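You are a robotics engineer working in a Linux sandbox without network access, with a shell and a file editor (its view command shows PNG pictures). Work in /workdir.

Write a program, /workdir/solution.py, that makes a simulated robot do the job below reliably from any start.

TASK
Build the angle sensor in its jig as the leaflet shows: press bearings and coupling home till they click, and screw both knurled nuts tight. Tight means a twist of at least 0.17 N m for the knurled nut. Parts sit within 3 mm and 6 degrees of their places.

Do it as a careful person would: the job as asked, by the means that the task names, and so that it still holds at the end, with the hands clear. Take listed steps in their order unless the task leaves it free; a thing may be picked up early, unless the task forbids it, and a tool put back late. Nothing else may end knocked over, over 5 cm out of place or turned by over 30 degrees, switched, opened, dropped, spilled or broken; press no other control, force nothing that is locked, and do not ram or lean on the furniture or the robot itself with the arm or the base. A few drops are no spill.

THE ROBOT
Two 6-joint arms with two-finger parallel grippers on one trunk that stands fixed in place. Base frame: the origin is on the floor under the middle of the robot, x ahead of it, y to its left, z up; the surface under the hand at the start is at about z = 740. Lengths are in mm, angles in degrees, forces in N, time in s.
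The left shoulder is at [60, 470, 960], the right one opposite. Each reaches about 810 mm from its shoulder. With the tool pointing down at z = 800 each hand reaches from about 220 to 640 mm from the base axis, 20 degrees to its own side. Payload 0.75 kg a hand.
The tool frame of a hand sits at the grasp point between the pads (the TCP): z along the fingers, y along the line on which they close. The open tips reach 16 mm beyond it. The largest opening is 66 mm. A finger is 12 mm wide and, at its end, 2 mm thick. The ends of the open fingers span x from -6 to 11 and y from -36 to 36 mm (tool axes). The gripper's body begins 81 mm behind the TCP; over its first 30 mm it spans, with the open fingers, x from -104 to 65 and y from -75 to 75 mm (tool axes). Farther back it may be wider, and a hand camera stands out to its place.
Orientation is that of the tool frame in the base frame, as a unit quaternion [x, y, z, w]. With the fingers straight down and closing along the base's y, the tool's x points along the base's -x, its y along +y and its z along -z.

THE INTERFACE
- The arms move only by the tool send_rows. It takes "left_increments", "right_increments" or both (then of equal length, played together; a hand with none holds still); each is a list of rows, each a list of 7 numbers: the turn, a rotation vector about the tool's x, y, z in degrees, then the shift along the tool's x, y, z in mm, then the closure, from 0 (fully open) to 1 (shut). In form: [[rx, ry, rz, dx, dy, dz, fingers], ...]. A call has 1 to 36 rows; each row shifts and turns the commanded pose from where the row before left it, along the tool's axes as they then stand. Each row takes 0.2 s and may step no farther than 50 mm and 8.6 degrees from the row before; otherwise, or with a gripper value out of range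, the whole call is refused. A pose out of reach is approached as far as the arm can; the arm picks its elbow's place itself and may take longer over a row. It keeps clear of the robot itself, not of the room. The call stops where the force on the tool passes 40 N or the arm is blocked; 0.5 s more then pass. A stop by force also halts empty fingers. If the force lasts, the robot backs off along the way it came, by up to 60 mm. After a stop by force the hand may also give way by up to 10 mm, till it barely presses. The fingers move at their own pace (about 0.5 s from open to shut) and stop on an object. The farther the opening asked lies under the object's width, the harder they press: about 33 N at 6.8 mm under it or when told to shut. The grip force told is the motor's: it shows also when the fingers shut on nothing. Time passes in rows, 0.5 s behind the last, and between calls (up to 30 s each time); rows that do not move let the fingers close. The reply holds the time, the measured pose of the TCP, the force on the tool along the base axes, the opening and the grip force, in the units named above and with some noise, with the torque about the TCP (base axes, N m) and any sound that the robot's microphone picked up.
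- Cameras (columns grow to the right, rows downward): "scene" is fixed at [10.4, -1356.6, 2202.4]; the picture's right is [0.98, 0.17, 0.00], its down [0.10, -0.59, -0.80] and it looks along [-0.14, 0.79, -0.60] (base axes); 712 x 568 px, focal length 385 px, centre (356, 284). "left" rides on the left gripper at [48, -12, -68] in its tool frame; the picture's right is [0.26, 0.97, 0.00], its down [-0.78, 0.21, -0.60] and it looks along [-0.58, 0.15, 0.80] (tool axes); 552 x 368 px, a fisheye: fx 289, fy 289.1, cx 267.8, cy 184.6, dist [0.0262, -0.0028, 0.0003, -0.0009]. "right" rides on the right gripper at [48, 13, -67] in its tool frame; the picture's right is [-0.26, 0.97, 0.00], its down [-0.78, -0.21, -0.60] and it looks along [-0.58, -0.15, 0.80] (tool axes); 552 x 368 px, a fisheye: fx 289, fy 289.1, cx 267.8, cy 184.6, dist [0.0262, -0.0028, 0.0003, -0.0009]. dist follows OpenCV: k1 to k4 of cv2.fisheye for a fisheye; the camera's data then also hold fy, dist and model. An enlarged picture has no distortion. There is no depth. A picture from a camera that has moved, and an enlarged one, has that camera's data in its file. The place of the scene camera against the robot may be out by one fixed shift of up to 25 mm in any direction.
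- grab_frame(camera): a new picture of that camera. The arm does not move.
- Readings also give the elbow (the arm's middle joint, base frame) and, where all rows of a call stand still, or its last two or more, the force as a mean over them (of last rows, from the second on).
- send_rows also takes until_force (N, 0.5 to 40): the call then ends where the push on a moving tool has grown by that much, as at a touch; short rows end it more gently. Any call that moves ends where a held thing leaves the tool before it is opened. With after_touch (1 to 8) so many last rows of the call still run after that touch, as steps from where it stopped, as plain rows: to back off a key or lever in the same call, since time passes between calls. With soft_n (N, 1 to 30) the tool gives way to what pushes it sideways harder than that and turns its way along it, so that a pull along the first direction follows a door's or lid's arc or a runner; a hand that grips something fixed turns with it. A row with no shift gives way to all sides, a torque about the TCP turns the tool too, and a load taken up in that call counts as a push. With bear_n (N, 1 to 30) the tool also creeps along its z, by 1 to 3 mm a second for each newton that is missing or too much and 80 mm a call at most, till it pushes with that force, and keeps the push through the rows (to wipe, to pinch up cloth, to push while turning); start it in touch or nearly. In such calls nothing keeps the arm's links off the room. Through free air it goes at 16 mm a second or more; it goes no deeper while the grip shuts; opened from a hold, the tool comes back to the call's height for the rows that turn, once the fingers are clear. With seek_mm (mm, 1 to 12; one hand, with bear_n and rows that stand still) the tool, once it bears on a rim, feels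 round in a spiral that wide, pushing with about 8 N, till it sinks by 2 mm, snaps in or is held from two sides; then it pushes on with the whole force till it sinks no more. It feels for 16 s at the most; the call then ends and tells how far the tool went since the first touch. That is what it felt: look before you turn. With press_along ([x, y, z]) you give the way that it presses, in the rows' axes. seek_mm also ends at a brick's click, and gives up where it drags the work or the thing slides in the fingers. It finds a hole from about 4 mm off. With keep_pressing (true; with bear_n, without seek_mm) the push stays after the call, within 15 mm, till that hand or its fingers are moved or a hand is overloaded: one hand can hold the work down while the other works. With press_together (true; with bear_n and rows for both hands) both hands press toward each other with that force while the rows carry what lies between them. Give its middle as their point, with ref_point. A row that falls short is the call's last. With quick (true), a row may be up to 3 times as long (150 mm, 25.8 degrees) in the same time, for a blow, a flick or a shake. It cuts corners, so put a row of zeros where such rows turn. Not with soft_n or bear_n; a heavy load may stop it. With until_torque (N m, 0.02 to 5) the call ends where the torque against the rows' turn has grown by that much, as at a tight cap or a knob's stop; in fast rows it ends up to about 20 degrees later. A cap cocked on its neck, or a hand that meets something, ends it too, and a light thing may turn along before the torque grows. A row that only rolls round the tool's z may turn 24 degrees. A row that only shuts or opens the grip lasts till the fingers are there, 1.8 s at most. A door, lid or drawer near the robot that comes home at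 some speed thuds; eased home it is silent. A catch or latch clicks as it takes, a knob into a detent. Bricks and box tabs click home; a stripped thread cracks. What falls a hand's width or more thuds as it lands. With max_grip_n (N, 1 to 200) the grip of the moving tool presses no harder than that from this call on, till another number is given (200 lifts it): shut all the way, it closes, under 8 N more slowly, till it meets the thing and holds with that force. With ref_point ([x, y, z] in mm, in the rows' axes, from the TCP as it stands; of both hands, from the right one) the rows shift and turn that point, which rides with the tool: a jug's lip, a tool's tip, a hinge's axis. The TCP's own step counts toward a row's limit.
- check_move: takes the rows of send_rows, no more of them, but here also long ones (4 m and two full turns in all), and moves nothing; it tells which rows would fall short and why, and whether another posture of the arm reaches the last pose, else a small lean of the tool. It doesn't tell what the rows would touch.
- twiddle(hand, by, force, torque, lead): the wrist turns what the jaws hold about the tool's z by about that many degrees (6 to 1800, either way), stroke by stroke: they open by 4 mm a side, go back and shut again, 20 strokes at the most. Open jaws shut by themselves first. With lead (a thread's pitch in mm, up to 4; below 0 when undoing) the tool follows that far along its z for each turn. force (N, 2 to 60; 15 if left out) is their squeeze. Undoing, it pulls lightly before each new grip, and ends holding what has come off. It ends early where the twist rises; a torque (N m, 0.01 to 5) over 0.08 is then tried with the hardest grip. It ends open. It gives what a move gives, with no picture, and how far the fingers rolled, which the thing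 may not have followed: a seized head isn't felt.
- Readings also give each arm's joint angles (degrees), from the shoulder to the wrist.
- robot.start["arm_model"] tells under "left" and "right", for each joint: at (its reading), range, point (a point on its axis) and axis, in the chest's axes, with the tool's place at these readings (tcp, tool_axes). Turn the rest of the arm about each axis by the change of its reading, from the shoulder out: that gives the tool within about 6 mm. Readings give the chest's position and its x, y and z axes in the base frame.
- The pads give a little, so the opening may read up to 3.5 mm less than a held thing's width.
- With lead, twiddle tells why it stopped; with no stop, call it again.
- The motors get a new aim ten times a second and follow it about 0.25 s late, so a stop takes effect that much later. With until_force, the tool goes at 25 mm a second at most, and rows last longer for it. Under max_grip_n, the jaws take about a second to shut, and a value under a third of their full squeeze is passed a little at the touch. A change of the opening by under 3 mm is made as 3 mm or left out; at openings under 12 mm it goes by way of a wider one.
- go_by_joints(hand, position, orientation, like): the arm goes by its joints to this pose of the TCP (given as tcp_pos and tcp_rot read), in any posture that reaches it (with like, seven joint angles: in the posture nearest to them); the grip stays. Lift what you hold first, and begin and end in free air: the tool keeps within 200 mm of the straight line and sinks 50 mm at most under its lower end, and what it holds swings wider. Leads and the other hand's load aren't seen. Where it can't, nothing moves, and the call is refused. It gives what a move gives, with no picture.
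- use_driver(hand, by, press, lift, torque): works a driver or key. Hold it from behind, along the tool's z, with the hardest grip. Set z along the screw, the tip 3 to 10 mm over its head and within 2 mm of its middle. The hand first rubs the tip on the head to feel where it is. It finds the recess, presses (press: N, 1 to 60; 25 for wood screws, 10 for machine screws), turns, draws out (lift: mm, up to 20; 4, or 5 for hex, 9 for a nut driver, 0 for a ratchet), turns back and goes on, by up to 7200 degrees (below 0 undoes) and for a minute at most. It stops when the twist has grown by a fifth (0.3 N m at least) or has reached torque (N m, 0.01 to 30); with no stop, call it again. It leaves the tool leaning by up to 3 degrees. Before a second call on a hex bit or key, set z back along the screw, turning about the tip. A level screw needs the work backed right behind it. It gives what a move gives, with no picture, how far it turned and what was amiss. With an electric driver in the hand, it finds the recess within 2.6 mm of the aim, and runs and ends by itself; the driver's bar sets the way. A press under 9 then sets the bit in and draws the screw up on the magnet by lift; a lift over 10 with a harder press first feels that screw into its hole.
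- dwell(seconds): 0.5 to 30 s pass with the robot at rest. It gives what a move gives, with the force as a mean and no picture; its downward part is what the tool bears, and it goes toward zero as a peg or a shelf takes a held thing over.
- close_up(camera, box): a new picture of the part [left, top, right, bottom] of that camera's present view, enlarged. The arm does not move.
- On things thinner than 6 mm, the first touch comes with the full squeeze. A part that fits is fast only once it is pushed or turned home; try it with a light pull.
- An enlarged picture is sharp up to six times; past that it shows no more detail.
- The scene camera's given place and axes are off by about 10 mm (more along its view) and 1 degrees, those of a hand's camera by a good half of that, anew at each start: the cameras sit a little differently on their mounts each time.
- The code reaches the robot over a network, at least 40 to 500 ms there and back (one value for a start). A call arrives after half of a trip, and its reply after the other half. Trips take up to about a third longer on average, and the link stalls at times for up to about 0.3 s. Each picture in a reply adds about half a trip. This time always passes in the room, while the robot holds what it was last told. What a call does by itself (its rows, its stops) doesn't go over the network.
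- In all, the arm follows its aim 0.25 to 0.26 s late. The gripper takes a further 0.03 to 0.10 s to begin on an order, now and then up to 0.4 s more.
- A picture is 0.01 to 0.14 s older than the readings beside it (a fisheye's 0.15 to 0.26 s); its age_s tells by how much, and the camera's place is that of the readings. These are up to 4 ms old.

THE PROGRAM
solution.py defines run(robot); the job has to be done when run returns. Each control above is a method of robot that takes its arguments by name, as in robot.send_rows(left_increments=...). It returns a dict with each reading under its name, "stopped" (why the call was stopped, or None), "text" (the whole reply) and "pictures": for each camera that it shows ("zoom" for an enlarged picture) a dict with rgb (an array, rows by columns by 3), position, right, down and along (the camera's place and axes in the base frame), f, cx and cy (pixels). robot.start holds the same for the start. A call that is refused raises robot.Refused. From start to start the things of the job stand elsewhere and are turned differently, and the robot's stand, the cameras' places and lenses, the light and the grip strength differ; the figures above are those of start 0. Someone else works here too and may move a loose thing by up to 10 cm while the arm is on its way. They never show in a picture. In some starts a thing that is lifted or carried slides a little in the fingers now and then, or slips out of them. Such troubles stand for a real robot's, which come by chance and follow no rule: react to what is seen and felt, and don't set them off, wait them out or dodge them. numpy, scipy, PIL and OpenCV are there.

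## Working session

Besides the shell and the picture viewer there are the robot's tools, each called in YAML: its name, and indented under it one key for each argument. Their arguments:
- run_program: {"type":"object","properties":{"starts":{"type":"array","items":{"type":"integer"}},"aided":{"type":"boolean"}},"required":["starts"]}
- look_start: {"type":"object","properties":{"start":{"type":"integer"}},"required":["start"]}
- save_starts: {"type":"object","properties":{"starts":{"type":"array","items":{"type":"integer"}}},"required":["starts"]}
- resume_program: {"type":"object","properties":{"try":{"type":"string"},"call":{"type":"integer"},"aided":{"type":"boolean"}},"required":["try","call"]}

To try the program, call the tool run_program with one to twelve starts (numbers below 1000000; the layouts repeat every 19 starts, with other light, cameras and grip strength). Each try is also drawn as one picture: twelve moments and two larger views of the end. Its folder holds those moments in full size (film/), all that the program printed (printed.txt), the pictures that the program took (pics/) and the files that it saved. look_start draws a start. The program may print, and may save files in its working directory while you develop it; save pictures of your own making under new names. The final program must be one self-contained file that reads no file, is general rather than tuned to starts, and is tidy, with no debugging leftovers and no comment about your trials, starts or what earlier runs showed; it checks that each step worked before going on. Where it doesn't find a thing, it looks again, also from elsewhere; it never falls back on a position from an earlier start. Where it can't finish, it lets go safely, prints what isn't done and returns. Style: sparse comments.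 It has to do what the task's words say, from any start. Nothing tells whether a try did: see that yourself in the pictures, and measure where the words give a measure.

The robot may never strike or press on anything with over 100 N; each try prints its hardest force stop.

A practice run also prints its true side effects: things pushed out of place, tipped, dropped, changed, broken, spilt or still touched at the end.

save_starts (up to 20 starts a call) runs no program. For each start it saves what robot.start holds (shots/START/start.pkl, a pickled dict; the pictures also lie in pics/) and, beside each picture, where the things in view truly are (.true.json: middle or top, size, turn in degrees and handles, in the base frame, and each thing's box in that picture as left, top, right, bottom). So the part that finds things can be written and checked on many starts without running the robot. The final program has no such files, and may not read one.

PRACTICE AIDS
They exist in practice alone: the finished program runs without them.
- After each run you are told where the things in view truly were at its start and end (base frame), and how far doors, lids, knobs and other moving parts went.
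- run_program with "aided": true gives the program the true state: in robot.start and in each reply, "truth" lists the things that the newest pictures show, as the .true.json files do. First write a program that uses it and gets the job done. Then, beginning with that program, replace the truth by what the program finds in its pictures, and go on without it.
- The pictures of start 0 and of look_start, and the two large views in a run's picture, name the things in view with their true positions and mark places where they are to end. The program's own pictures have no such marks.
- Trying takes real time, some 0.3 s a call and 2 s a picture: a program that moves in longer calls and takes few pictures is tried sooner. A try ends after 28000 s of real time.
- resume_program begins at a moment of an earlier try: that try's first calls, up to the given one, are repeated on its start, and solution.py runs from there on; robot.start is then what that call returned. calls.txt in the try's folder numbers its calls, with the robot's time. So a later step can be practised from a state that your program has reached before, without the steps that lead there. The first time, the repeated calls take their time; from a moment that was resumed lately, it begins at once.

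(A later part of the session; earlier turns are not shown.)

```bash
cd /workdir && cat hand.py arm.py
```

```text
def hull_points(corners, spacing):
    """Points spread over the surface of a convex body."""
    corners, points = np.array(corners, float), []
    for a, b, c in corners[ConvexHull(corners).simplices]:
        n = int(max(np.linalg.norm(b - a), np.linalg.norm(c - a)) / spacing * 2) + 1
        points += [a + ((b - a) * i + (c - a) * j) / n for i in range(n + 1) for j in range(n + 1 - i)]
    points = np.r_[corners, points]
    return points[np.unique(np.rint(points / spacing), axis=0, return_index=True)[1]]


FINGER_POINTS = np.r_[
    hull_points([(x, y, z) for z, xs, ys in ((16, (-1.4, 8.5), (0, 2)), (-14, (-12, 17), (3, 15)))
                 for x in xs for y in ys], 2.2),
    hull_points([(x, y, z) for z, xs, ys in ((-14, (-12, 17), (3, 15)), (-48, (-28, 30), (6, 25)),
                                             (-73, (-20, 20), (6, 30))) for x in xs for y in ys], 5)]
BODY_POINTS = np.r_[hull_points(lattice((-20, 18), (-75, 75), (-73, -100)), 9),
                    hull_points(lattice((18, 64), (-26, 26), (-56, -100)), 6),
                    hull_points(lattice((-104, -55), (-25, 25), (-90, -135)), 12)]


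def hand_points(gap):
    finger = FINGER_POINTS + [0, gap / 2, 0]
    return np.r_[finger, finger * [1, -1, 1], BODY_POINTS]


def clearance(points, things):
    return min([99] + [shape.distance(apply(inv(T), points)) for shape, T in things])


class Hand(Arm):
    """An arm with its camera. It learns how its readings err from the fixtures that it sees."""
    DOUBT = [1.5, 0.7, 0.7, 3.5, 1.5, 3] + [0.7, 0.7, 0.7, 0.25, 0.25, 0.2]
    DRIFT = np.array([0.35, 0.35, 0.35, 0.15, 0.15, 0.15])
    PLACE = np.array([30, 30, 3, 0.4, 0.4, 10])
    NUDGES = np.r_[lattice([-3, 3], [0], [0], [0], [0], [0]), lattice([0], [0], [-3, 3], [0], [0], [0]),
                   lattice([0], [0], [0], [0], [-10, -5, 0, 5, 10], [0])]
    SLIDES = lattice(np.arange(-12, 12.1, 1.5), [0], np.arange(-12, 15.1, 1.5), [0], np.arange(-28, 29, 4), [0])

    def __init__(self, robot, side, tray):
        super().__init__(robot, side)
        self.tray, self.sign = tray, 1 if side == 'left' else -1
        self.slots, self.places = {tray: slice(18, 24), 'plate': slice(24, 30)}, {}
        self.x, self.cov = np.zeros(30), np.diag(np.r_[self.DOUBT, self.DRIFT, self.PLACE, self.PLACE] ** 2)
        self.mount = inv(self.tcp) @ View(robot.start['pictures'][side]).read
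        self.in_camera, self.last_look, self.load = inv(self.mount), self.tcp, None
        self.first_views, self.shunned = [], []

    def tool_at(self, q, x=None):
        x = self.x if x is None else x
        return self.chain.fk(q + np.radians(x[:6])) @ twist(x[6:12] + x[12:18])

    @property
    def tool(self):
        return self.tool_at(self.q)

    def joints_for(self, T, seed=None):
        offset = np.radians(self.x[:6])
        seed = self.q if seed is None else seed
        return self.chain.ik(T @ inv(twist(self.x[6:12] + self.x[12:18])), seed + offset) - offset

    def posture(self, T):
        """Joint angles for a pose, elbow up and wrist bent down, and how comfortable they are (under 0: not)."""
        shoulder, wrist = self.chain.points[1], apply(T, (0, 0, -200))
        way = wrist - shoulder
        reach = np.linalg.norm(way)
        if reach > 600:
            return None, (585 - reach) / 2
        q = np.array([-self.sign * np.arctan2(way[1], way[0]), 0.4, 1.5, 0, 1, 0])
        for _ in range(6):
            _, J, P = self.chain.links(q)
            q[:3] += np.linalg.solve(np.cross(J[3:, :3].T, P[4] - P[:3]).T, wrist - P[4]).clip(-0.6, 0.6)
        F, J, P = self.chain.links(q)
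        fore, across = (P[4] - P[3]) / np.linalg.norm(P[4] - P[3]), J[3:, 4]
        bend = np.cross(fore, T[:3, 2])
        q[3] = np.arctan2(np.cross(across, bend) @ J[3:, 3], across @ bend)
        q[4] = np.arccos(fore @ T[:3, 2])
        F, J, _ = self.chain.links(q)
        q[5] = rotvec(T[:3, :3] @ F[:3, :3].T) @ J[3:, 5]
        q = self.joints_for(T, q)
        room = np.degrees(np.minimum(q - self.chain.range[:, 0], self.chain.range[:, 1] - q)).min() - 6
        return q, min((585 - reach) / 2, np.degrees(q[4]) - 18, room, 125 - abs(np.degrees(q[3])), wrist[0] - 190)

    def line(self, T, step=25.0, turn=6.0, start=None):
        path = [self.q if start is None else start]
        for U in between(self.tool_at(path[0]), T, step, turn):
            path.append(self.joints_for(U, path[-1]))
        return path[1:]

    def move(self, T, step=25.0, learn=0.5):
        self.follow(self.line(T, step), learn)

    def travel(self, T, height):
        """Rises to a height, swings over by the joints, and comes down to T."""
        here, over = self.tool, T.copy()
        here[2, 3], over[2, 3] = max(here[2, 3], height), max(T[2, 3], height)
        path = self.line(here)
        start, end = path[-1], self.joints_for(over, self.posture(T)[0])
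        n = int(max(np.abs(end - start).max() / 0.1, np.linalg.norm((over - here)[:3, 3]) / 35)) + 1
        for t in np.arange(1, n + 1) / n:
            q = start + t * (end - start)
            U = self.tool_at(q)
            U[2, 3] = max(U[2, 3], height)
            path.append(self.joints_for(U, q))
        self.follow(path + self.line(T, 20, start=end))

    def settle(self, T, across, along, point):
        """Nudges a point of the tool to where T puts it, asking less the longer that takes."""
        for slack in 1, 1, 1, 1, 1.2, 1.4, 1.6, 1.9, 2.2, 2.5:
            miss = apply(self.tool, point) - apply(T, point)
            if np.hypot(*miss[:2]) < across * slack and abs(miss[2]) < along * slack:
                return
            self.move(T)

    def closure_for(self, gap):
        return float(np.clip((65.9 - gap) / 66.7, 0, 1))

    def grip(self, gap):
        self.send([self.relax()] * 4, [self.closure_for(gap)] * 4)

    def snap(self):
        self.read(self.robot.dwell(seconds=0.5))
        return View(self.robot.grab_frame(camera=self.side)['pictures'][self.side], self.q)

    def blockers(self, load=True):
        own = fingers(self.gap) + ([self.load] if load and self.load else [])
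        return [(shape, self.in_camera @ T) for shape, T in own]

    def find_mount(self, view):
        """Finds where the camera truly sits, from the picture of the open fingers."""
        things, T = fingers(self.gap), inv(self.mount)
        shifts = lattice(np.arange(-14, 14.1, 0.8), np.arange(-14, 14.1, 0.8), np.arange(-21, 22, 3))
        guesses = search(view, things, T, np.tile(np.eye(3), (len(shifts), 1, 1)), shifts, count=150)
        fits = [fit(view, things, G, [8, 8, 8, 0.7, 0.7, 0.7], self.mount[:3, 3], reach=10, prior=T) for G in guesses]
        best = max(fits, key=lambda f: f.share)
        self.in_camera = best.T
        return best.share

    def world_in(self, view):
        return self.in_camera @ inv(self.tool_at(view.q))

    def place(self, name, x=None):
        return self.places[name] @ twist((self.x if x is None else x)[self.slots[name]])

    def scan(self, view, name, things, middle, span):
        """Searches a picture for a fixture that stands anywhere near middle."""
        T = self.world_in(view) @ pose(middle)
        grid = lattice(*(np.arange(-half, half + 1, 7) for half in span), np.arange(-180, 180, 5))
        turns = T[:3, :3] @ Rot.from_euler('z', grid[:, 2:], degrees=True).as_matrix() @ T[:3, :3].T
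        shifts = apply(T, grid * [1, 1, 0]) - turns @ T[:3, 3]
        fits = [fit(view, things, G, [10, 10, 10, 3, 3, 5], blockers=self.blockers(), reach=10)
                for G in search(view.halved(), things, T, turns, shifts, keep=8, count=200)]
        T, share, _, _ = max(fits, key=lambda f: f.share)
        if share < 0.45:
            return False
        W, slot = inv(self.world_in(view)) @ T, self.slots[name]
        yaw = heading_of(W[:, 0])
        if name == 'plate' and abs(yaw) > 90:
            T, yaw = T @ yawed((0, 0, 0), 180), yaw + 180
        self.places[name] = yawed((W[0, 3], W[1, 3], middle[2]), yaw)
        self.x[slot], self.cov[slot], self.cov[:, slot] = 0, 0, 0
        self.cov[slot, slot] = np.diag(self.PLACE ** 2)
        return self.sight(view, name, things, T) > 0

    def sight(self, view, name, things, guess=None, hiding=()):
        """Corrects the arm's model and a fixture's place from a picture. Gives the share of edges found, or 0."""
        q, here = view.q, self.chain.fk(view.q)
        keep = np.ones(30)
        keep[12:18] = np.exp(-np.linalg.norm(untwist(inv(self.last_look) @ here) * [1, 1, 1, 3, 3, 3]) / 100 - 0.02)
        self.x, self.cov, self.last_look = self.x * keep, self.cov * np.outer(keep, keep), here
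        self.cov[12:18, 12:18] += np.diag(self.DRIFT ** 2 * (1 - keep[12:18] ** 2))

        def expect(x):
            return self.in_camera @ inv(self.tool_at(q, x)) @ self.place(name, x)

        prior = expect(self.x)
        J = np.array([untwist(inv(prior) @ expect(self.x + step)) * 100 for step in np.eye(30) / 100]).T
        S = J @ self.cov @ J.T
        blockers = self.blockers() + [(shape, prior @ B) for shape, B in hiding]
        guesses = [prior if guess is None else guess]
        if guess is None and np.trace(S[:3, :3]) > 4:
            guesses += swing(view, things, prior, blockers, 40, 3)
        fits = [fit(view, things, G, S, blockers=blockers, reach=6, prior=prior) for G in guesses]
        T, share, _, left = max(fits, key=lambda f: f.share)
        change = untwist(inv(prior) @ T)
        odd = change @ np.linalg.solve(S, change)
        print('  sight %s share %.2f odd %.1f' % (name, share, odd), change, np.sqrt(np.diag(left)))  # DEV
        self.robot.note(things=things, T=T, blockers=blockers)  # DEV
        if share < 0.4 or odd > 60:
            return 0
        gain = self.cov @ J.T @ np.linalg.inv(S)
        self.x = self.x + gain @ change
        self.cov = self.cov - gain @ (S - left) @ gain.T
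        return share

    def loosen(self, name, shift, turn):
        """Allows for a fixture having been nudged."""
        slot = self.slots[name]
        self.cov[slot, slot] += np.diag(np.array([shift, shift, 0, 0, 0, turn]) ** 2.0)

    def see(self, view, shape, T, spread, others=(), reach=8):
        """Refines a thing's pose in the room."""
        W, things = self.world_in(view), [(shape, np.eye(4))]
        blockers = self.blockers() + [(s, W @ B) for s, B in others]
        axes = np.kron(np.eye(2), T[:3, :3])
        match = fit(view, things, W @ T, axes.T @ np.diag(np.square(spread)) @ axes, blockers=blockers, reach=reach)
        self.robot.note(things=things, T=match.T, blockers=blockers)  # DEV
        return match._replace(T=inv(W) @ match.T)

    def see_load(self, view):
        """Refines how the load sits in the fingers. A slide has to be borne out clearly by the picture."""
        (shape, held), blockers = self.load, self.blockers(False)
        things, T, centre = [(shape, np.eye(4))], self.in_camera @ held, apply(inv(held), CORNER)

        def moves(slides):
            return self.in_camera @ np.array([twist(x, CORNER) for x in slides]) @ inv(self.in_camera)

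        still = fit(view, things, T, [1, 1, 1, 2, 2, 2], centre, blockers, 6)
        guesses = list(moves(self.NUDGES) @ T)
        if still.share < 0.55:
            slid = moves(self.SLIDES)
            guesses += search(view, things, T, slid[:, :3, :3], slid[:, :3, 3], blockers, 5, 150)
        best = max((fit(view, things, G, [1.5, 1.5, 1.5, 4, 4, 3], centre, blockers) for G in guesses),
                   key=lambda f: f.proof)
        if best.proof < still.proof + 4:
            best = still
        self.robot.note(things=things, T=best.T, blockers=blockers)  # DEV
        print('  load share %.2f' % best.share, untwist(inv(T) @ best.T), 'proof %.1f %.1f' % (still.proof, best.proof))  # DEV
        if best.share > 0.3:
            self.load = shape, inv(self.in_camera) @ best.T
class Trouble(Exception):
    """A step did not work and can be tried again."""


    """A part is no longer where it was mounted."""


class Lost(Exception):
    """The job cannot go on."""


def tool_pose(p, heading, tilt):
    """The tool leaning by tilt from straight down, its fingers pointing toward heading."""
    return pose(p, rot([0, 0, np.radians(heading)]) @ np.diag([-1.0, 1, -1]) @ rot([0, -np.radians(tilt), 0]))


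def between(A, B, step=30.0, turn=6.0):
    """Evenly spaced poses on the straight way from A (left out) to B."""
    shift, spin = B[:3, 3] - A[:3, 3], rotvec(B[:3, :3] @ A[:3, :3].T)
    n = max(1, int(np.ceil(max(np.linalg.norm(shift) / step, np.degrees(np.linalg.norm(spin)) / turn))))
    return [pose(A[:3, 3] + shift * t, rot(spin * t) @ A[:3, :3]) for t in np.arange(1, n + 1) / n]


class Chain:
    """Kinematics of one arm in the base frame."""
    USED = [0, 1, 3, 4, 5, 6]
    STIFFNESS = np.array([155, 300, 300, 40, 155, 40]) * 1000.0

    def __init__(self, start, side):
        model = start['arm_model'][side]
        chest = pose(start['chest position'], Rot.from_matrix(np.array(start['chest axes']).T).as_matrix())
        self.rest, self.range = np.radians(model['at'])[self.USED], np.radians(model['range'])[self.USED]
        self.points = apply(chest, model['point'])[self.USED]
        axes = (np.array(model['axis']) @ chest[:3, :3].T)[self.USED]
        self.axes = axes / np.linalg.norm(axes, axis=1)[:, None]
        self.tip = chest @ pose(model['tcp'], Rot.from_matrix(np.array(model['tool_axes']).T).as_matrix())

    def links(self, q):
        """Tool pose, Jacobian and joint places."""
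        T, P, A = np.eye(4), np.zeros((6, 3)), np.zeros((6, 3))
        for i, (p, a, d) in enumerate(zip(self.points, self.axes, q - self.rest)):
            P[i], A[i], R = apply(T, p), T[:3, :3] @ a, rot(a * d)
            T = T @ pose(p - R @ p, R)
        T = T @ self.tip
        return T, np.vstack([np.cross(A, T[:3, 3] - P).T, A.T]), P

    def fk(self, q):
        return self.links(q)[0]

    def ik(self, T, q):
        q, scale = np.array(q, float), np.array([1, 1, 1, 200, 200, 200])
        for _ in range(40):
            F, J, _ = self.links(q)
            miss = scale * np.r_[T[:3, 3] - F[:3, 3], rotvec(T[:3, :3] @ F[:3, :3].T)]
            if np.abs(miss).max() < 1e-3:
                break
            J = J * scale[:, None]
            step = np.linalg.solve(J.T @ J + np.eye(6), J.T @ miss)
            q += step * min(1, 0.4 / np.abs(step).max())
        return q

    def play(self, q):
        """How far each joint's aim has to lie off the joint before it moves down or up."""
        T, _, P = self.links(q)
        elbow, wrist, tip = (np.hypot(*(p - P[1])[:2]) / 1000 for p in (P[2], P[4], T[:3, 3]))
        upper, fore, hand = elbow + wrist + tip / 2, wrist + tip / 2 - 1.5 * elbow, tip - wrist
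        low = [-0.17, -0.723 - 2.027 * upper, -0.213 - 1.091 * fore, -0.205, -0.224 - 1.432 * hand, -0.018]
        high = [0.148, 0.212 - 0.582 * upper, 0.842 - 1.706 * fore, 0.053, 0.13 - 1.432 * hand, 0.225]
        return np.radians(low), np.radians(high)


class Arm:
    """One soft arm: keeps track of its aim and leads its joints through their friction."""

    def __init__(self, robot, side):
        self.robot, self.side, self.chain = robot, side, Chain(robot.start, side)
        self.closure, self.aim, self.bias, self.clicked = 0.0, None, np.zeros(6), False
        self.read(robot.start)

    def read(self, reply):
        self.reply, side = reply, self.side
        self.tcp = pose(reply[side + '_tcp_pos'], Rot.from_quat(reply[side + '_tcp_rot']).as_matrix())
        self.q = self.chain.ik(self.tcp, np.radians(reply[side + '_joint angles'])[Chain.USED])
        self.gap = reply[side + '_grip_width']
        self.force = np.array(reply.get(side + '_mean force', reply[side + '_contact_force']))
        self.torque = np.array(reply[side + '_torque'])
        self.clicked |= 'snap' in reply['text']

    def jump(self, T):
        """Goes to a pose through free air, which also makes the aim known."""
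        self.read(self.robot.go_by_joints(hand=self.side, position=T[:3, 3].tolist(),
                                          orientation=Rot.from_matrix(T[:3, :3]).as_quat().tolist()))
        self.aim, self.bias = self.chain.ik(T, self.q), np.zeros(6)

    def send(self, aims, closures=None):
        rows, T = [], self.chain.fk(self.aim)
        for aim, closure in zip(aims, closures or [self.closure] * len(aims)):
            for U in between(T, self.chain.fk(aim), 48, 8.4):
                D, T = inv(T) @ U, U
                rows.append(np.r_[np.degrees(rotvec(D[:3, :3])), D[:3, 3], closure].round(6).tolist())
            self.aim, self.closure = aim, closure
        for i in range(0, len(rows), 36):
            self.play_rows(rows[i:i + 36])

    def play_rows(self, rows):
        self.read(self.robot.send_rows(**{self.side + '_increments': rows}))
        if self.reply['stopped'] or 'out of reach' in self.reply['text']:
            self.aim = None
            raise Trouble(self.reply['stopped'] or 'the arm fell short')

    def regain(self):
        """After a stop: rises straight into free air and makes the aim known again."""
        self.read(self.robot.dwell(seconds=1))
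        still, rise = ([0, 0, 0, *(self.tcp[2, :3] * z).tolist(), self.closure] for z in (0, 7))
        self.read(self.robot.send_rows(**{self.side + '_increments': [still] * 4 + [rise] * 9}))
        self.jump(pose((0, 0, 25) + 0.03 * (self.chain.points[1] - self.tcp[:3, 3])) @ self.tcp)

    def follow(self, path, learn=0.5, closures=None):
        """Moves through these joint angles."""
        aims, lean = [], np.zeros(6)
        for last, q in zip([self.q] + path, path):
            low, high = self.chain.play(q)
            lean = np.clip(lean + (q - last) / np.radians(0.04), -1, 1)
            lead = self.bias + (high + low) / 2 + lean * (high - low) / 2
            aims += [q + lead] if aims else [last + lead, q + lead]
        self.send(aims + aims[-1:], closures and closures[:1] + closures + closures[-1:])
        self.bias += learn * (path[-1] - self.q).clip(-0.01, 0.01)

    def bearing_down(self, q, force, point):
        """The aim under which a point of the tool pushes straight down.

        Only the shoulder leads. The other joints just bear their load, so that they don't jerk when it gives."""
        T, J, _ = self.chain.links(q)
        push = np.array([0, 0, -force])
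        bend = J.T @ np.r_[push, np.cross(T[:3, :3] @ point, push)] / Chain.STIFFNESS
        low, high = self.chain.play(q)
        lean = np.clip(bend / 0.004, -1, 1) * [0, 1, -1, -1, -1, -1]
        return q + self.bias + (high + low) / 2 + lean * (high - low) / 2 + bend

    def relax(self):
        """The aim under which no joint pulls either way."""
        return self.q + self.bias + np.mean(self.chain.play(self.q), 0)
```

```bash
cd /workdir && ls runs/045_start45 runs/045_start45/pics | grep -v json | head -150 | tr '\n' ' '; cat pv.py; cat mont.py; cat mk.sh; cat e.py; cat es.py; cat dev.py
```

```text
runs/045_start45: calls.txt film film.png pics printed.txt solution.py  runs/045_start45/pics: 000_left.png 000_right.png 000_scene.png 007_right.png 011_right.png 015_right.png 019_right.png 025_left.png 029_left.png 033_left.png 037_left.png 041_left.png 044_left.png 052_left.png 056_left.png 059_left.png 068_left.png 074_left.png 089_left.png 092_left.png 098_left.png 102_left.png 105_left.png 122_left.png 126_left.png 129_left.png 136_left.png 139_left.png 143_left.png 158_left.png 162_left.png 165_left.png 174_left.png 177_left.png 180_left.png 198_left.png 202_left.png 205_left.png 213_left.png 218_left.png 221_left.png 236_left.png 239_left.png 243_left.png 248_left.png 251_left.png 255_left.png 268_left.png 272_left.png 275_left.png 280_left.png 283_left.png 286_left.png 301_left.png 306_right.png 309_right.png 316_right.png 320_right.png 323_right.png 340_right.png 343_right.png 346_right.png 350_right.png 353_right.png 358_right.png 361_right.png 364_right.png 383_right.png 386_right.png 390_right.png 397_right.png 400_right.png 404_right.png 410_right.png 413_right.png 416_right.png 433_right.png 438_right.png 443_right.png 447_right.png 450_right.png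 454_right.png 457_right.png 460_right.png 463_right.png 466_right.png 470_right.png 473_right.png 476_right.png 479_right.png 482_right.png 486_right.png 489_right.png exec(open('off.py').read())
ims=[]
for a in sys.argv[1:]:
    run,call=a.split(':'); im=cv2.imread(pics(run)[int(call)][0]); im=(255*(im/255.)**.8).astype(np.uint8); cv2.putText(im,a[4:],(4,14),0,.5,(0,255,255)); ims.append(im)
while len(ims)%3 and len(ims)>3: ims.append(0*ims[0])
cv2.imwrite('pics/a.png',np.vstack([np.hstack(ims[i:i+3]) for i in range(0,len(ims),3)]))
import sys,glob
from PIL import Image,ImageDraw
def mont(fs,out,cols=3,w=552,h=None):
    ims=[Image.open(f).convert('RGB') if isinstance(f,str) else Image.fromarray(f) for f in fs]
    ims=[i.resize((w,int(i.height*w/i.width)),Image.LANCZOS) if i.width!=w else i for i in ims]
    if h: ims=[i.resize((int(i.width*h/i.height),h),Image.LANCZOS) if i.height>h else i for i in ims]
    rows=[ims[i:i+cols] for i in range(0,len(ims),cols)]
    W=Image.new('RGB',(w*cols,sum(max(i.height for i in r) for r in rows))); y=0;k=0
    for r in rows:
        for j,i in enumerate(r):
            W.paste(i,(j*w,y))
            ImageDraw.Draw(W).text((j*w+3,y+3),fs[k].split('/')[-1] if isinstance(fs[k],str) else str(k),fill=(255,0,255)); k+=1
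        y+=max(i.height for i in r)
    W.save(out)
if __name__=='__main__':
    mont(sys.argv[3:],'pics/a.png',int(sys.argv[1]),int(sys.argv[2]))
cat vis.py parts.py arm.py hand.py plan.py dev.py x.py task.py $1 > solution.py
@logged
def run(robot):
    j = Job(robot)
    j.begin()
    print([p.colour for p in j.parts]); keep(robot, j, 's0')
    go(robot, j)
RATE = 0.3
_transport = Job.transport
def transport(self, hand, part, goal):
    first = not getattr(part, 'tried', False); part.tried = True
    if not first or RNG.random() > RATE * (2 if part.kind in ('rotor', 'nut', 'coupling', 'pillar', 'collar', 'bridge') else 0.7):
        return _transport(self, hand, part, goal)
    def follow(path, learn=0.5, closures=None):
        k = int(RNG.integers(2, max(3, len(path) * 0.8))); path = path[:k + 3]
        print('SABOTAGE', part.kind, k, hand.tool_at(path[k])[:3, 3])
        Hand.follow(hand, path, 0, [hand.closure] * k + [hand.closure_for(part.width + 12)] * (len(path) - k))
    hand.follow = follow
    try: _transport(self, hand, part, goal)
    finally: del hand.follow
    hand.grip(-9)
    raise Trouble('sabotage')
Job.transport = transport
@logged
def run(robot):
    global RNG
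    RNG = np.random.default_rng(int(abs(robot.start['left_tcp_pos'][0] * 1000 + robot.start['right_tcp_pos'][1] * 77)))
    j = Job(robot)
    j.begin()
    print([p.colour for p in j.parts]); keep(robot, j, 's0')
    go(robot, j)
import sys, pickle, time, traceback
np.set_printoptions(precision=2, suppress=True, linewidth=190)
class Logged:
    def __init__(s, robot):
        s.r = robot; s.start = robot.start; s.Refused = robot.Refused; s.log = [('start', {}, s.slim(robot.start), {})]; s.base = 0
    def slim(s, r):
        r = dict(r)
        if 'pictures' in r: r['pictures'] = {k: {a: b for a, b in p.items() if a != 'rgb'} for k, p in r['pictures'].items()}
        return r
    def note(s, things=None, T=None, blockers=(), **kw):
        d = s.log[-1][3]; d.update(kw)
        if things is not None:
            names = {id(v): k for k, v in {**SHAPES, **FINGERS}.items()}
            d.setdefault('draw', []).append(([(names.get(id(a)), T @ B) for a, B in things], [(names.get(id(a)), B) for a, B in blockers]))
    def __getattr__(s, name):
        f = getattr(s.r, name)
        def call(**kw):
            t = time.time(); r = f(**kw); s.log.append((name, kw, s.slim(r), {'real': time.time() - t})); return r
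        return call
def logged(main):
    def run(robot):
        out = sys.stdout; sys.stdout = open('out.txt', 'w', buffering=1); R = Logged(robot); t = time.time()
        try: main(R)
        except BaseException: traceback.print_exc(file=sys.stdout); print('EXC', traceback.format_exc()[-600:], file=out)
        finally:
            pickle.dump(R.log, open('log.pkl', 'wb')); sys.stdout = out; print('calls', len(R.log) - 1, 'real %.0f' % (time.time() - t), 'cpu %.0f' % time.process_time())
    return run
def _named(robot):
    d = {'robot': robot, **{'s:' + k: v for k, v in SHAPES.items()}, **{'f:%d' % k: v for k, v in FINGERS.items()}}
    d.update({'c:' + k: v for k, v in globals().items() if isinstance(v, type) and getattr(v, '__module__', None) == Shape.__module__})
    return d
def keep(robot, obj, name):
    ids = {id(v): k for k, v in _named(robot).items()}
    class P(pickle.Pickler):
        def persistent_id(s, o): return ids.get(id(o))
    n = robot.base + len(robot.log) - 1
    with open('ck_%s.pkl' % name, 'wb') as f: P(f).dump((n, obj))
    print('CHECKPOINT', name, 'call', n)
def restore(robot, run, name):
    d = _named(robot)
    class U(pickle.Unpickler):
        def persistent_load(s, k): return d[k]
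    robot.base, obj = U(open('/workdir/runs/%s/ck_%s.pkl' % (run, name), 'rb')).load()
    return obj
```

```bash
cd /workdir/runs/045_start45/pics && grep -n grab_frame ../calls.txt | awk '{print $1}' | sed 's/.*://' | tr '\n' ' '; cd /workdir; python3 mont.py 3 552 $(for n in 306 309 316 320 323 340 343 346 350 353 358 361; do echo runs/045_start45/pics/${n}_right.png; done)
```

```text
6 9 12 15 20 23 26 29 32 35 41 44 47 54 59 71 74 79 82 85 100 103 106 112 115 118 132 135 138 146 149 152 168 171 174 182 186 189 203 206 209 214 217 220 233 236 239 244 247 250 264 268 271 278 281 284 300 303 306 309 312 317 320 323 341 344 347 354 357 360 366 369 372 388 393 398 402 405 408 411 414 417 420 423 426 429 432 435 438 441 
```

View /workdir/pics/a.png

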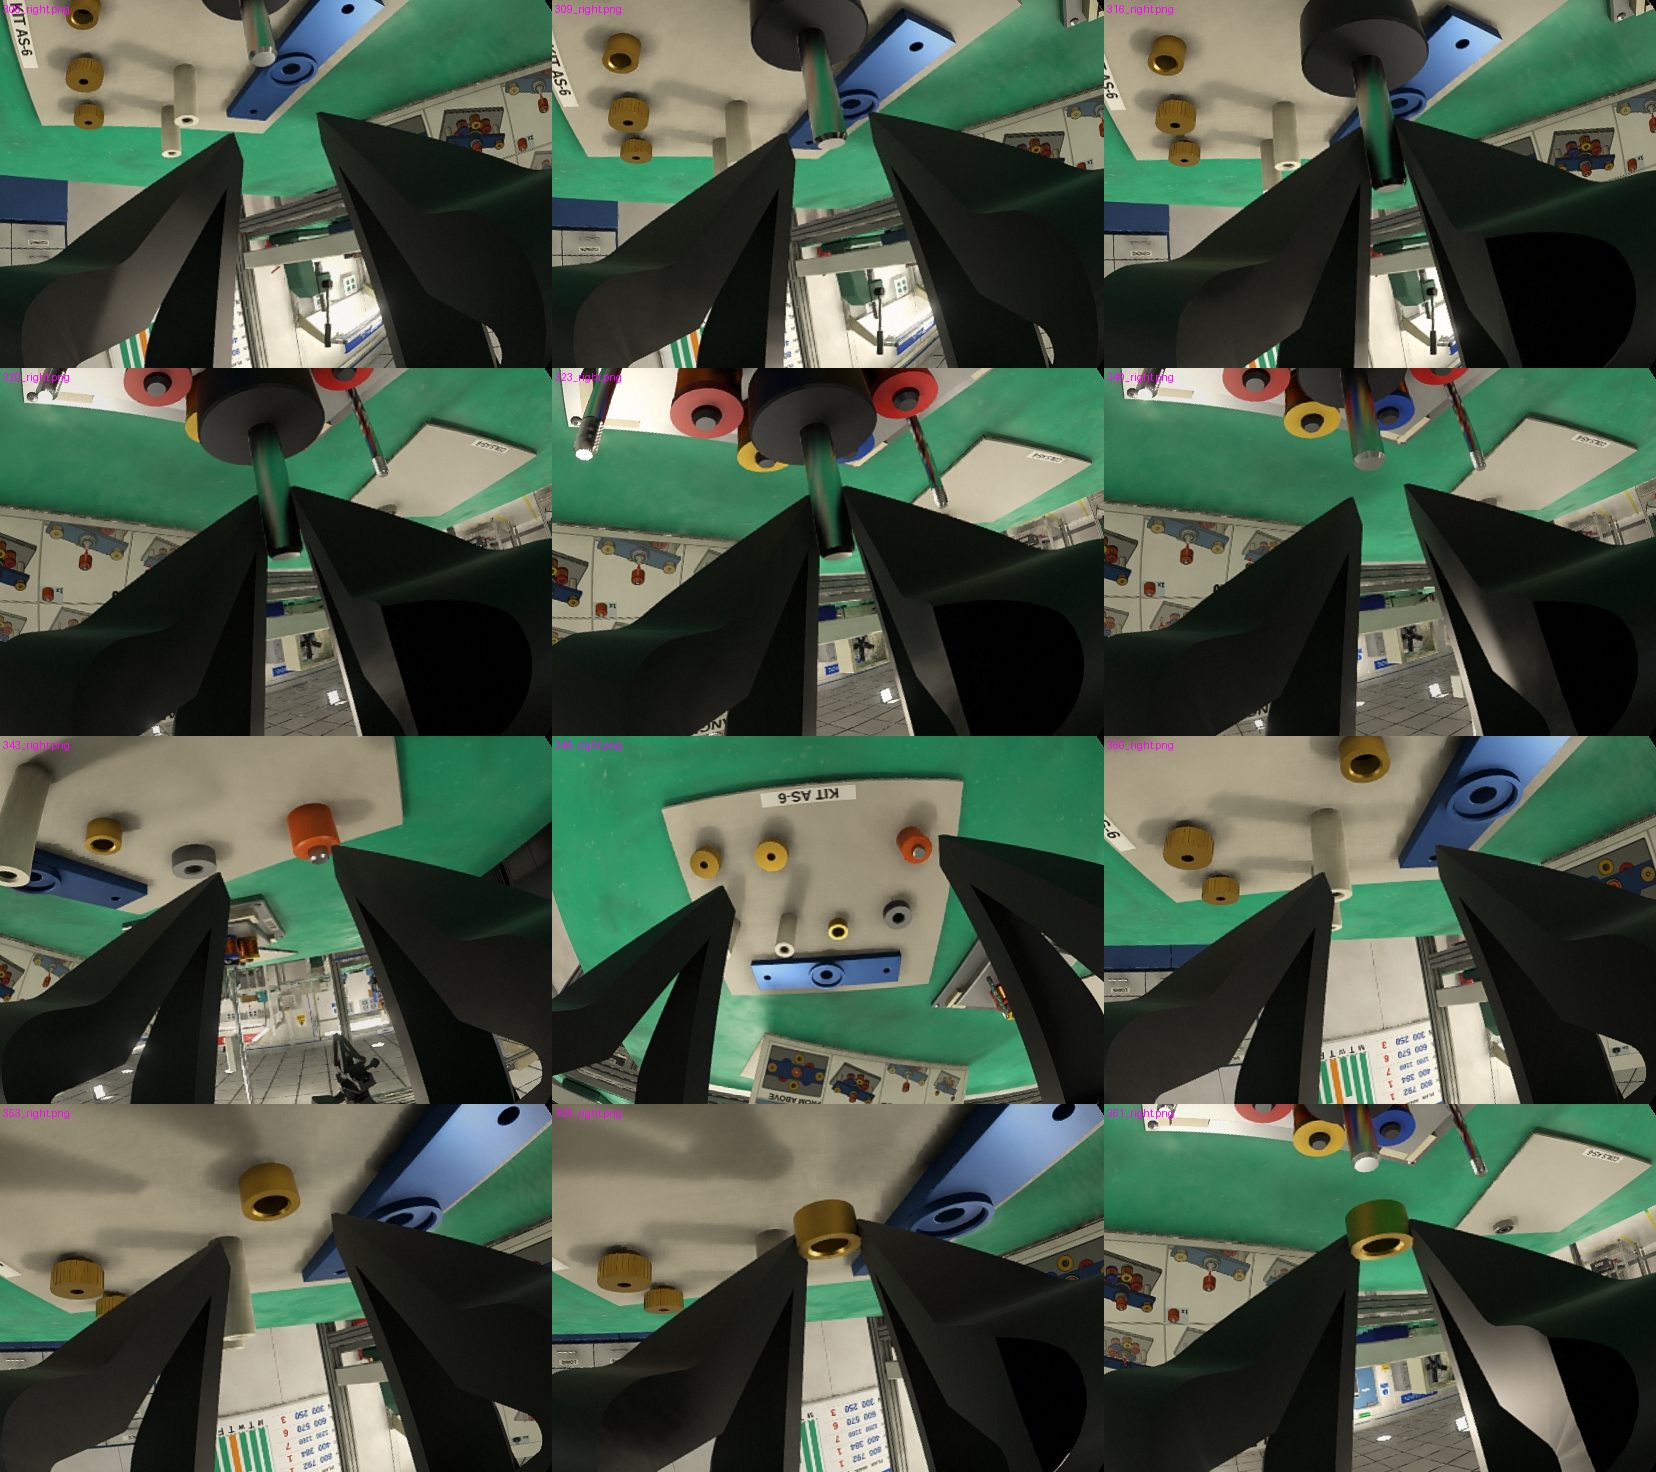

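```bash
cd /workdir; python3 mont.py 3 552 $(for n in 364 383 386 390 397 400 404 410 413 416 433 438 443 447 450; do echo runs/045_start45/pics/${n}_right.png; done)
```

```text
(no output)
```

View /workdir/pics/a.png

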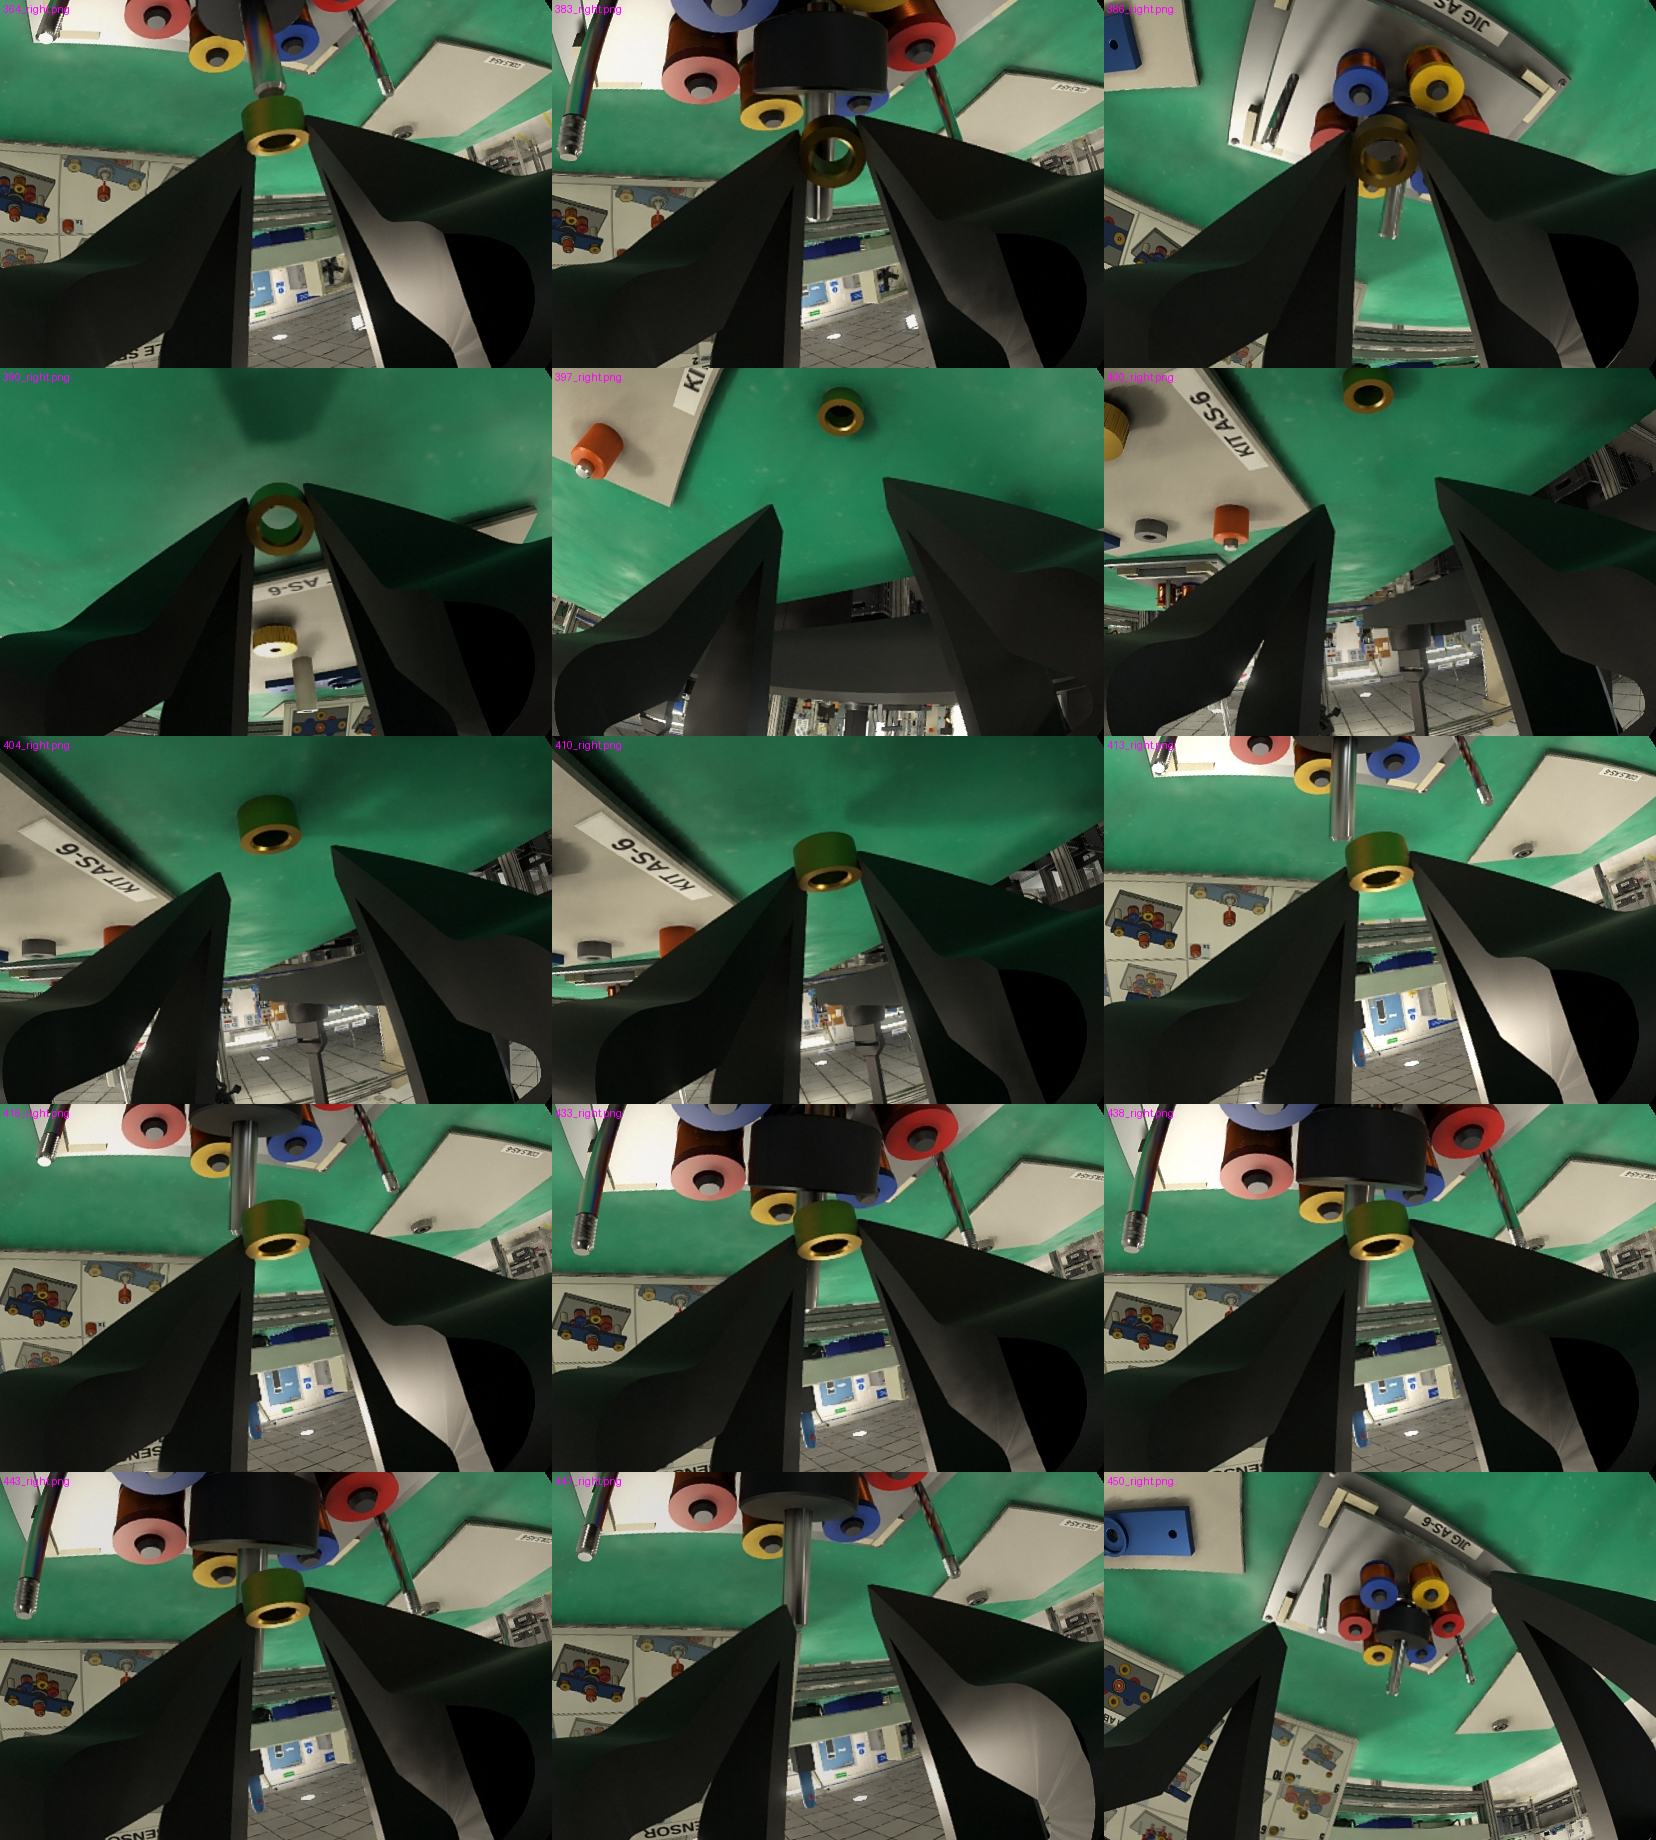

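```bash
cd /workdir && sh mk.sh e.py && cat x.py plan.py parts.py main.py
```

```text
def show(h, what, T=None):
    print(' ', what, 't', h.reply['clock'], 'miss', untwist(h.tool @ inv(T), apply(T, CORNER)) if T is not None else '', 'F', h.force, 'gap', h.gap, h.reply[h.side + '_gripper_force'], h.reply['stopped'] or '', [l for l in h.reply['text'].split('\n') if 'hear' in l])
def tell(j, h):
    robot = j.robot; r = robot.dwell(seconds=0.5); h.read(r)
    odd = [p for p in j.parts if p.state in ('held', 'missing') or p.state == 'loose' and p.doubt == FALLEN]
    print('TROUBLE', [(p.kind, p.state) for p in odd], h.reply['clock'], h.tool[:3, 3], h.gap, [(t['name'], t['centre'], t['tilt'], t['yaw']) for t in r.get('truth', []) if any(p.kind in t['name'] for p in odd)])
    keep(robot, j, 't%d' % (robot.base + len(robot.log) - 1))
def go(robot, j, first=0, last=99):
    for i, (name, action, *args) in list(enumerate(j.steps()))[first:last]:
        action(*args); keep(robot, j, 's%d' % (i + 1))
    j.park(j.busy); print('ALL DONE', j.busy.reply['clock'])
def truth(h, name):
    c=[x for x in h.reply.get('truth',[]) if name in x['name']]
    return c and ((np.array(c[0]['centre'])-(540,0,773)).tolist(), c[0]['tilt'])
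CORNER = np.array([8.5, 0, 16])
SAFE_Z = 885.0
HEADINGS = np.arange(-180, 180, 5)


def up(height):
    return pose((0, 0, height))


def spin(angle):
    return yawed((0, 0, 0), angle)


def tipped(angle):
    return pose(R=rot([0, np.radians(angle), 0]))


def grasp_pose(heading, tilt, low, back=1.0):
    """The tool's pose round an upright part, with the fingers' lowest corner low above the part's foot."""
    T = tool_pose((0, 0, 0), 0, tilt)
    T[:3, 3] = (-back, 0, low) - T[:3, :3] @ CORNER
    return spin(heading) @ T


def loose_grasp(tilt, height):
    """The tool's pose, leaning any way against a part's axis, with the pads on that axis at this height."""
    T = tool_pose((0, 0, 0), 0, tilt)
    T[:3, 3] = (0, 0, height) - T[:3, :3] @ (3.5, 0, 13)
    return T


def merit(hand, T, points, things, rise):
    """How well a pose suits the arm and how much room it leaves round the hand; under 0 it is cramped."""
    comfort = hand.posture(T)[1]
    if comfort > -4:
        comfort = min(comfort, hand.posture(up(rise) @ T)[1] + 4)
    if comfort <= -4:
        return comfort
    room = clearance(apply(T, points), things)
    least = min(room, comfort / 2, 5)
    if any(np.linalg.norm(untwist(inv(U) @ T) / [3, 3, 3, 1, 1, 1]) < 30 for U in hand.shunned):
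        return min(least, 0)
    return least if least < 0 else least + 0.3 * min(room, 8) + 0.1 * min(comfort, 25)


def merits(hand, place, grasp, gap, things, rise=45, headings=HEADINGS):
    """The merits of a grasp that is turned round the axis of a part at place."""
    points = hand_points(gap)
    return np.array([merit(hand, place @ spin(h) @ grasp, points, things, rise) for h in headings])
# Heights are measured from a fixture's working face: the top of a tray or of the stator plate.
TABLE_Z, TRAY_Z, JIG_Z, PLATE_Z = 740.0, 746.0, 748.0, 760.0
HALF_SIZE = {'coil tray': (105, 110), 'kit tray': (115, 120), 'plate': (56, 78), 'jig': (78, 100), 'bridge': (20, 78)}
POLES = [(36 * np.cos(a), 36 * np.sin(a)) for a in np.radians(np.arange(0, 360, 60))]
STUDS = [(0.0, 64.0), (0.0, -64.0)]


def finger_shape(side):
    flip = np.array([1, side, 1])
    a, b = np.array([8.49, 0.11, 16]), np.array([-1.4, 0, 15.76])
    inner, outer, back = np.array([[17.32, 4.89, -30], [17.58, 22.1, -30], [-17.63, 4.45, -30]])
    apex, thick = np.array([2.2, 1.87, -1.7]), np.array([0, 1.51, 0])
    s = Shape()
    for p, q, n in ((a, b, 14), (a, inner, 50), (a + thick, a + thick + 0.8 * (outer - a - thick), 40),
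                    (b, back, 50), (apex, (-7.78, 4.59, -30), 25), (apex, (7.8, 4.68, -30), 25)):
        s.line(p * flip, q * flip, n)
    s.solid(np.array([a, b, a + thick, b + thick, inner, outer, back, back + [0, 17, 0]]) * flip)
    root = ((17.5, -36), (25, -41), (29.5, -47.6), (27, -54), (20, -58), (-27, -55), (-28, -47), (-21, -30), (16, -30))
    return s.solid(np.array([(x, y, z) for x, z in root for y in (6.5, 25)]) * flip)


FINGERS = {side: finger_shape(side) for side in (-1, 1)}


def fingers(gap):
    return [(shape, pose((0, side * gap / 2, 0))) for side, shape in FINGERS.items()]


def slab(a, b, low, chamfer):
    s = Shape().box((-a, -b, low), (a, b, -chamfer))
    s.box((chamfer - a, chamfer - b, -chamfer), (a - chamfer, b - chamfer, 0), edges=False)
    corners = [((a - chamfer) * i, (b - chamfer) * j, 0) for i, j in ((1, 1), (1, -1), (-1, -1), (-1, 1))]
    for p, q in zip(corners, corners[1:] + corners[:1]):
        s.line(p, q, 50)
    return s


def plate_shape():
    s = slab(*HALF_SIZE['plate'], -12, 1.5)
    for at in POLES:
        s.turned([(4.86, 0), (4.86, 27.7), (3.45, 30)], at)
    for at in STUDS:
        s.turned([(2.8, 0), (2.8, 57.8), (2, 59.3)], at, rims=(0, 2))
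    return s.turned([(18.95, 0), (18.95, 4)]).circle(16.14, 4)


def jig_shape():
    s = Shape().box((-78, -100, -20), (78, 100, -12), False)
    for x, y in lattice((-49, 49), (-71, 71)):
        s.box((x - 16, y - 16, -12), (x + 16, y + 16, -3), False)
    return s


def kit_tray_shape():
    s = slab(*HALF_SIZE['kit tray'], -6, 1).turned([(13, 0), (13, 10)], (5, 70), rims=(0,))
    for y in (-85, -30):
        s.turned([(2, 0), (2, 10)], (5, y), rims=())
    return s


def bridge_shape():
    s = Shape().box((-19.8, -78, 0), (19.8, 78, 8)).turned([(19, 8), (19, 12)]).circle(16.1, 12).circle(6.5, 8)
    for at in STUDS:
        s.circle(3.75, 8, at)
    return s


SHAPES = {
    'coil': Shape().turned([(12.95, 0), (12.95, 4), (12.5, 4), (12.5, 22), (12.95, 22), (12.95, 26)],
                           rims=(0, 1, 4, 5)).circle(5.33, 26).circle(5.33, 0),
    'bearing': Shape().turned([(15, 0.65), (15, 8.35), (14.3, 9)]).circle(11.87, 9).circle(7.85, 9).circle(5.04, 9),
    'nut': Shape().turned([(6, 0), (6, 4), (12.6, 4), (12.6, 14)], rims=(0, 1, 2, 3)).circle(3.2, 14).circle(3.2, 0),
    'collar': Shape().turned([(9, 0), (9, 10)]).circle(6.05, 10).circle(6.05, 0),
    'pillar': Shape().turned([(8, 0), (8, 42)]).circle(4.5, 42).circle(3.4, 40.8).circle(4.5, 0),
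    'coupling': Shape().turned([(12, 0), (12, 19), (11, 20), (5, 20), (5, 25), (4, 26)]),
    'rotor': Shape().turned([(4.85, 0), (4.85, 10), (20.55, 10), (20.55, 28), (19.55, 29), (4.85, 29), (4.85, 68.5),
                             (3.8, 70)], rims=(2, 3, 4, 5, 6, 7)),
    'bridge': bridge_shape(),
    'plate': plate_shape(),
    'coil tray': slab(*HALF_SIZE['coil tray'], -6, 1),
    'kit tray': kit_tray_shape(),
    'jig': jig_shape(),
    'bench and trunk': Shape().box((-999, -999, -50), (999, 999, 0), False).box((0, -600, 0), (170, 600, 200), False),
}
TRAYS = {
    'coil tray': [('coil', (x, y, 0)) for x in (-58, 4) for y in (-68, 0, 68)]
    + [('bearing', (68, y, 0)) for y in (-40, 40)],
    'kit tray': [('nut', (-65, -88, 0)), ('nut', (-65, -32, 0)), ('collar', (-65, 20, 0)), ('coupling', (-65, 78, 0)),
                 ('pillar', (5, -85, 0)), ('pillar', (5, -30, 0)), ('rotor', (5, 70, 3)), ('bridge', (75, 0, 0))],
}
def run(robot):
    job = Job(robot)
    steps = job.steps()
    try:
        job.begin()
        while steps:
            _, action, *args = steps[0]
            action(*args)
            del steps[0]
    except (Lost, robot.Refused) as reason:
        print('Giving up, since', reason)
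    try:
        if job.busy:
            job.persist(job.busy, job.withdraw)
    except (Lost, robot.Refused) as reason:
        print('The hand is not clear, since', reason)
    print('Not done: ' + ', '.join(step[0] for step in steps) if steps else 'The angle sensor is built.')
```

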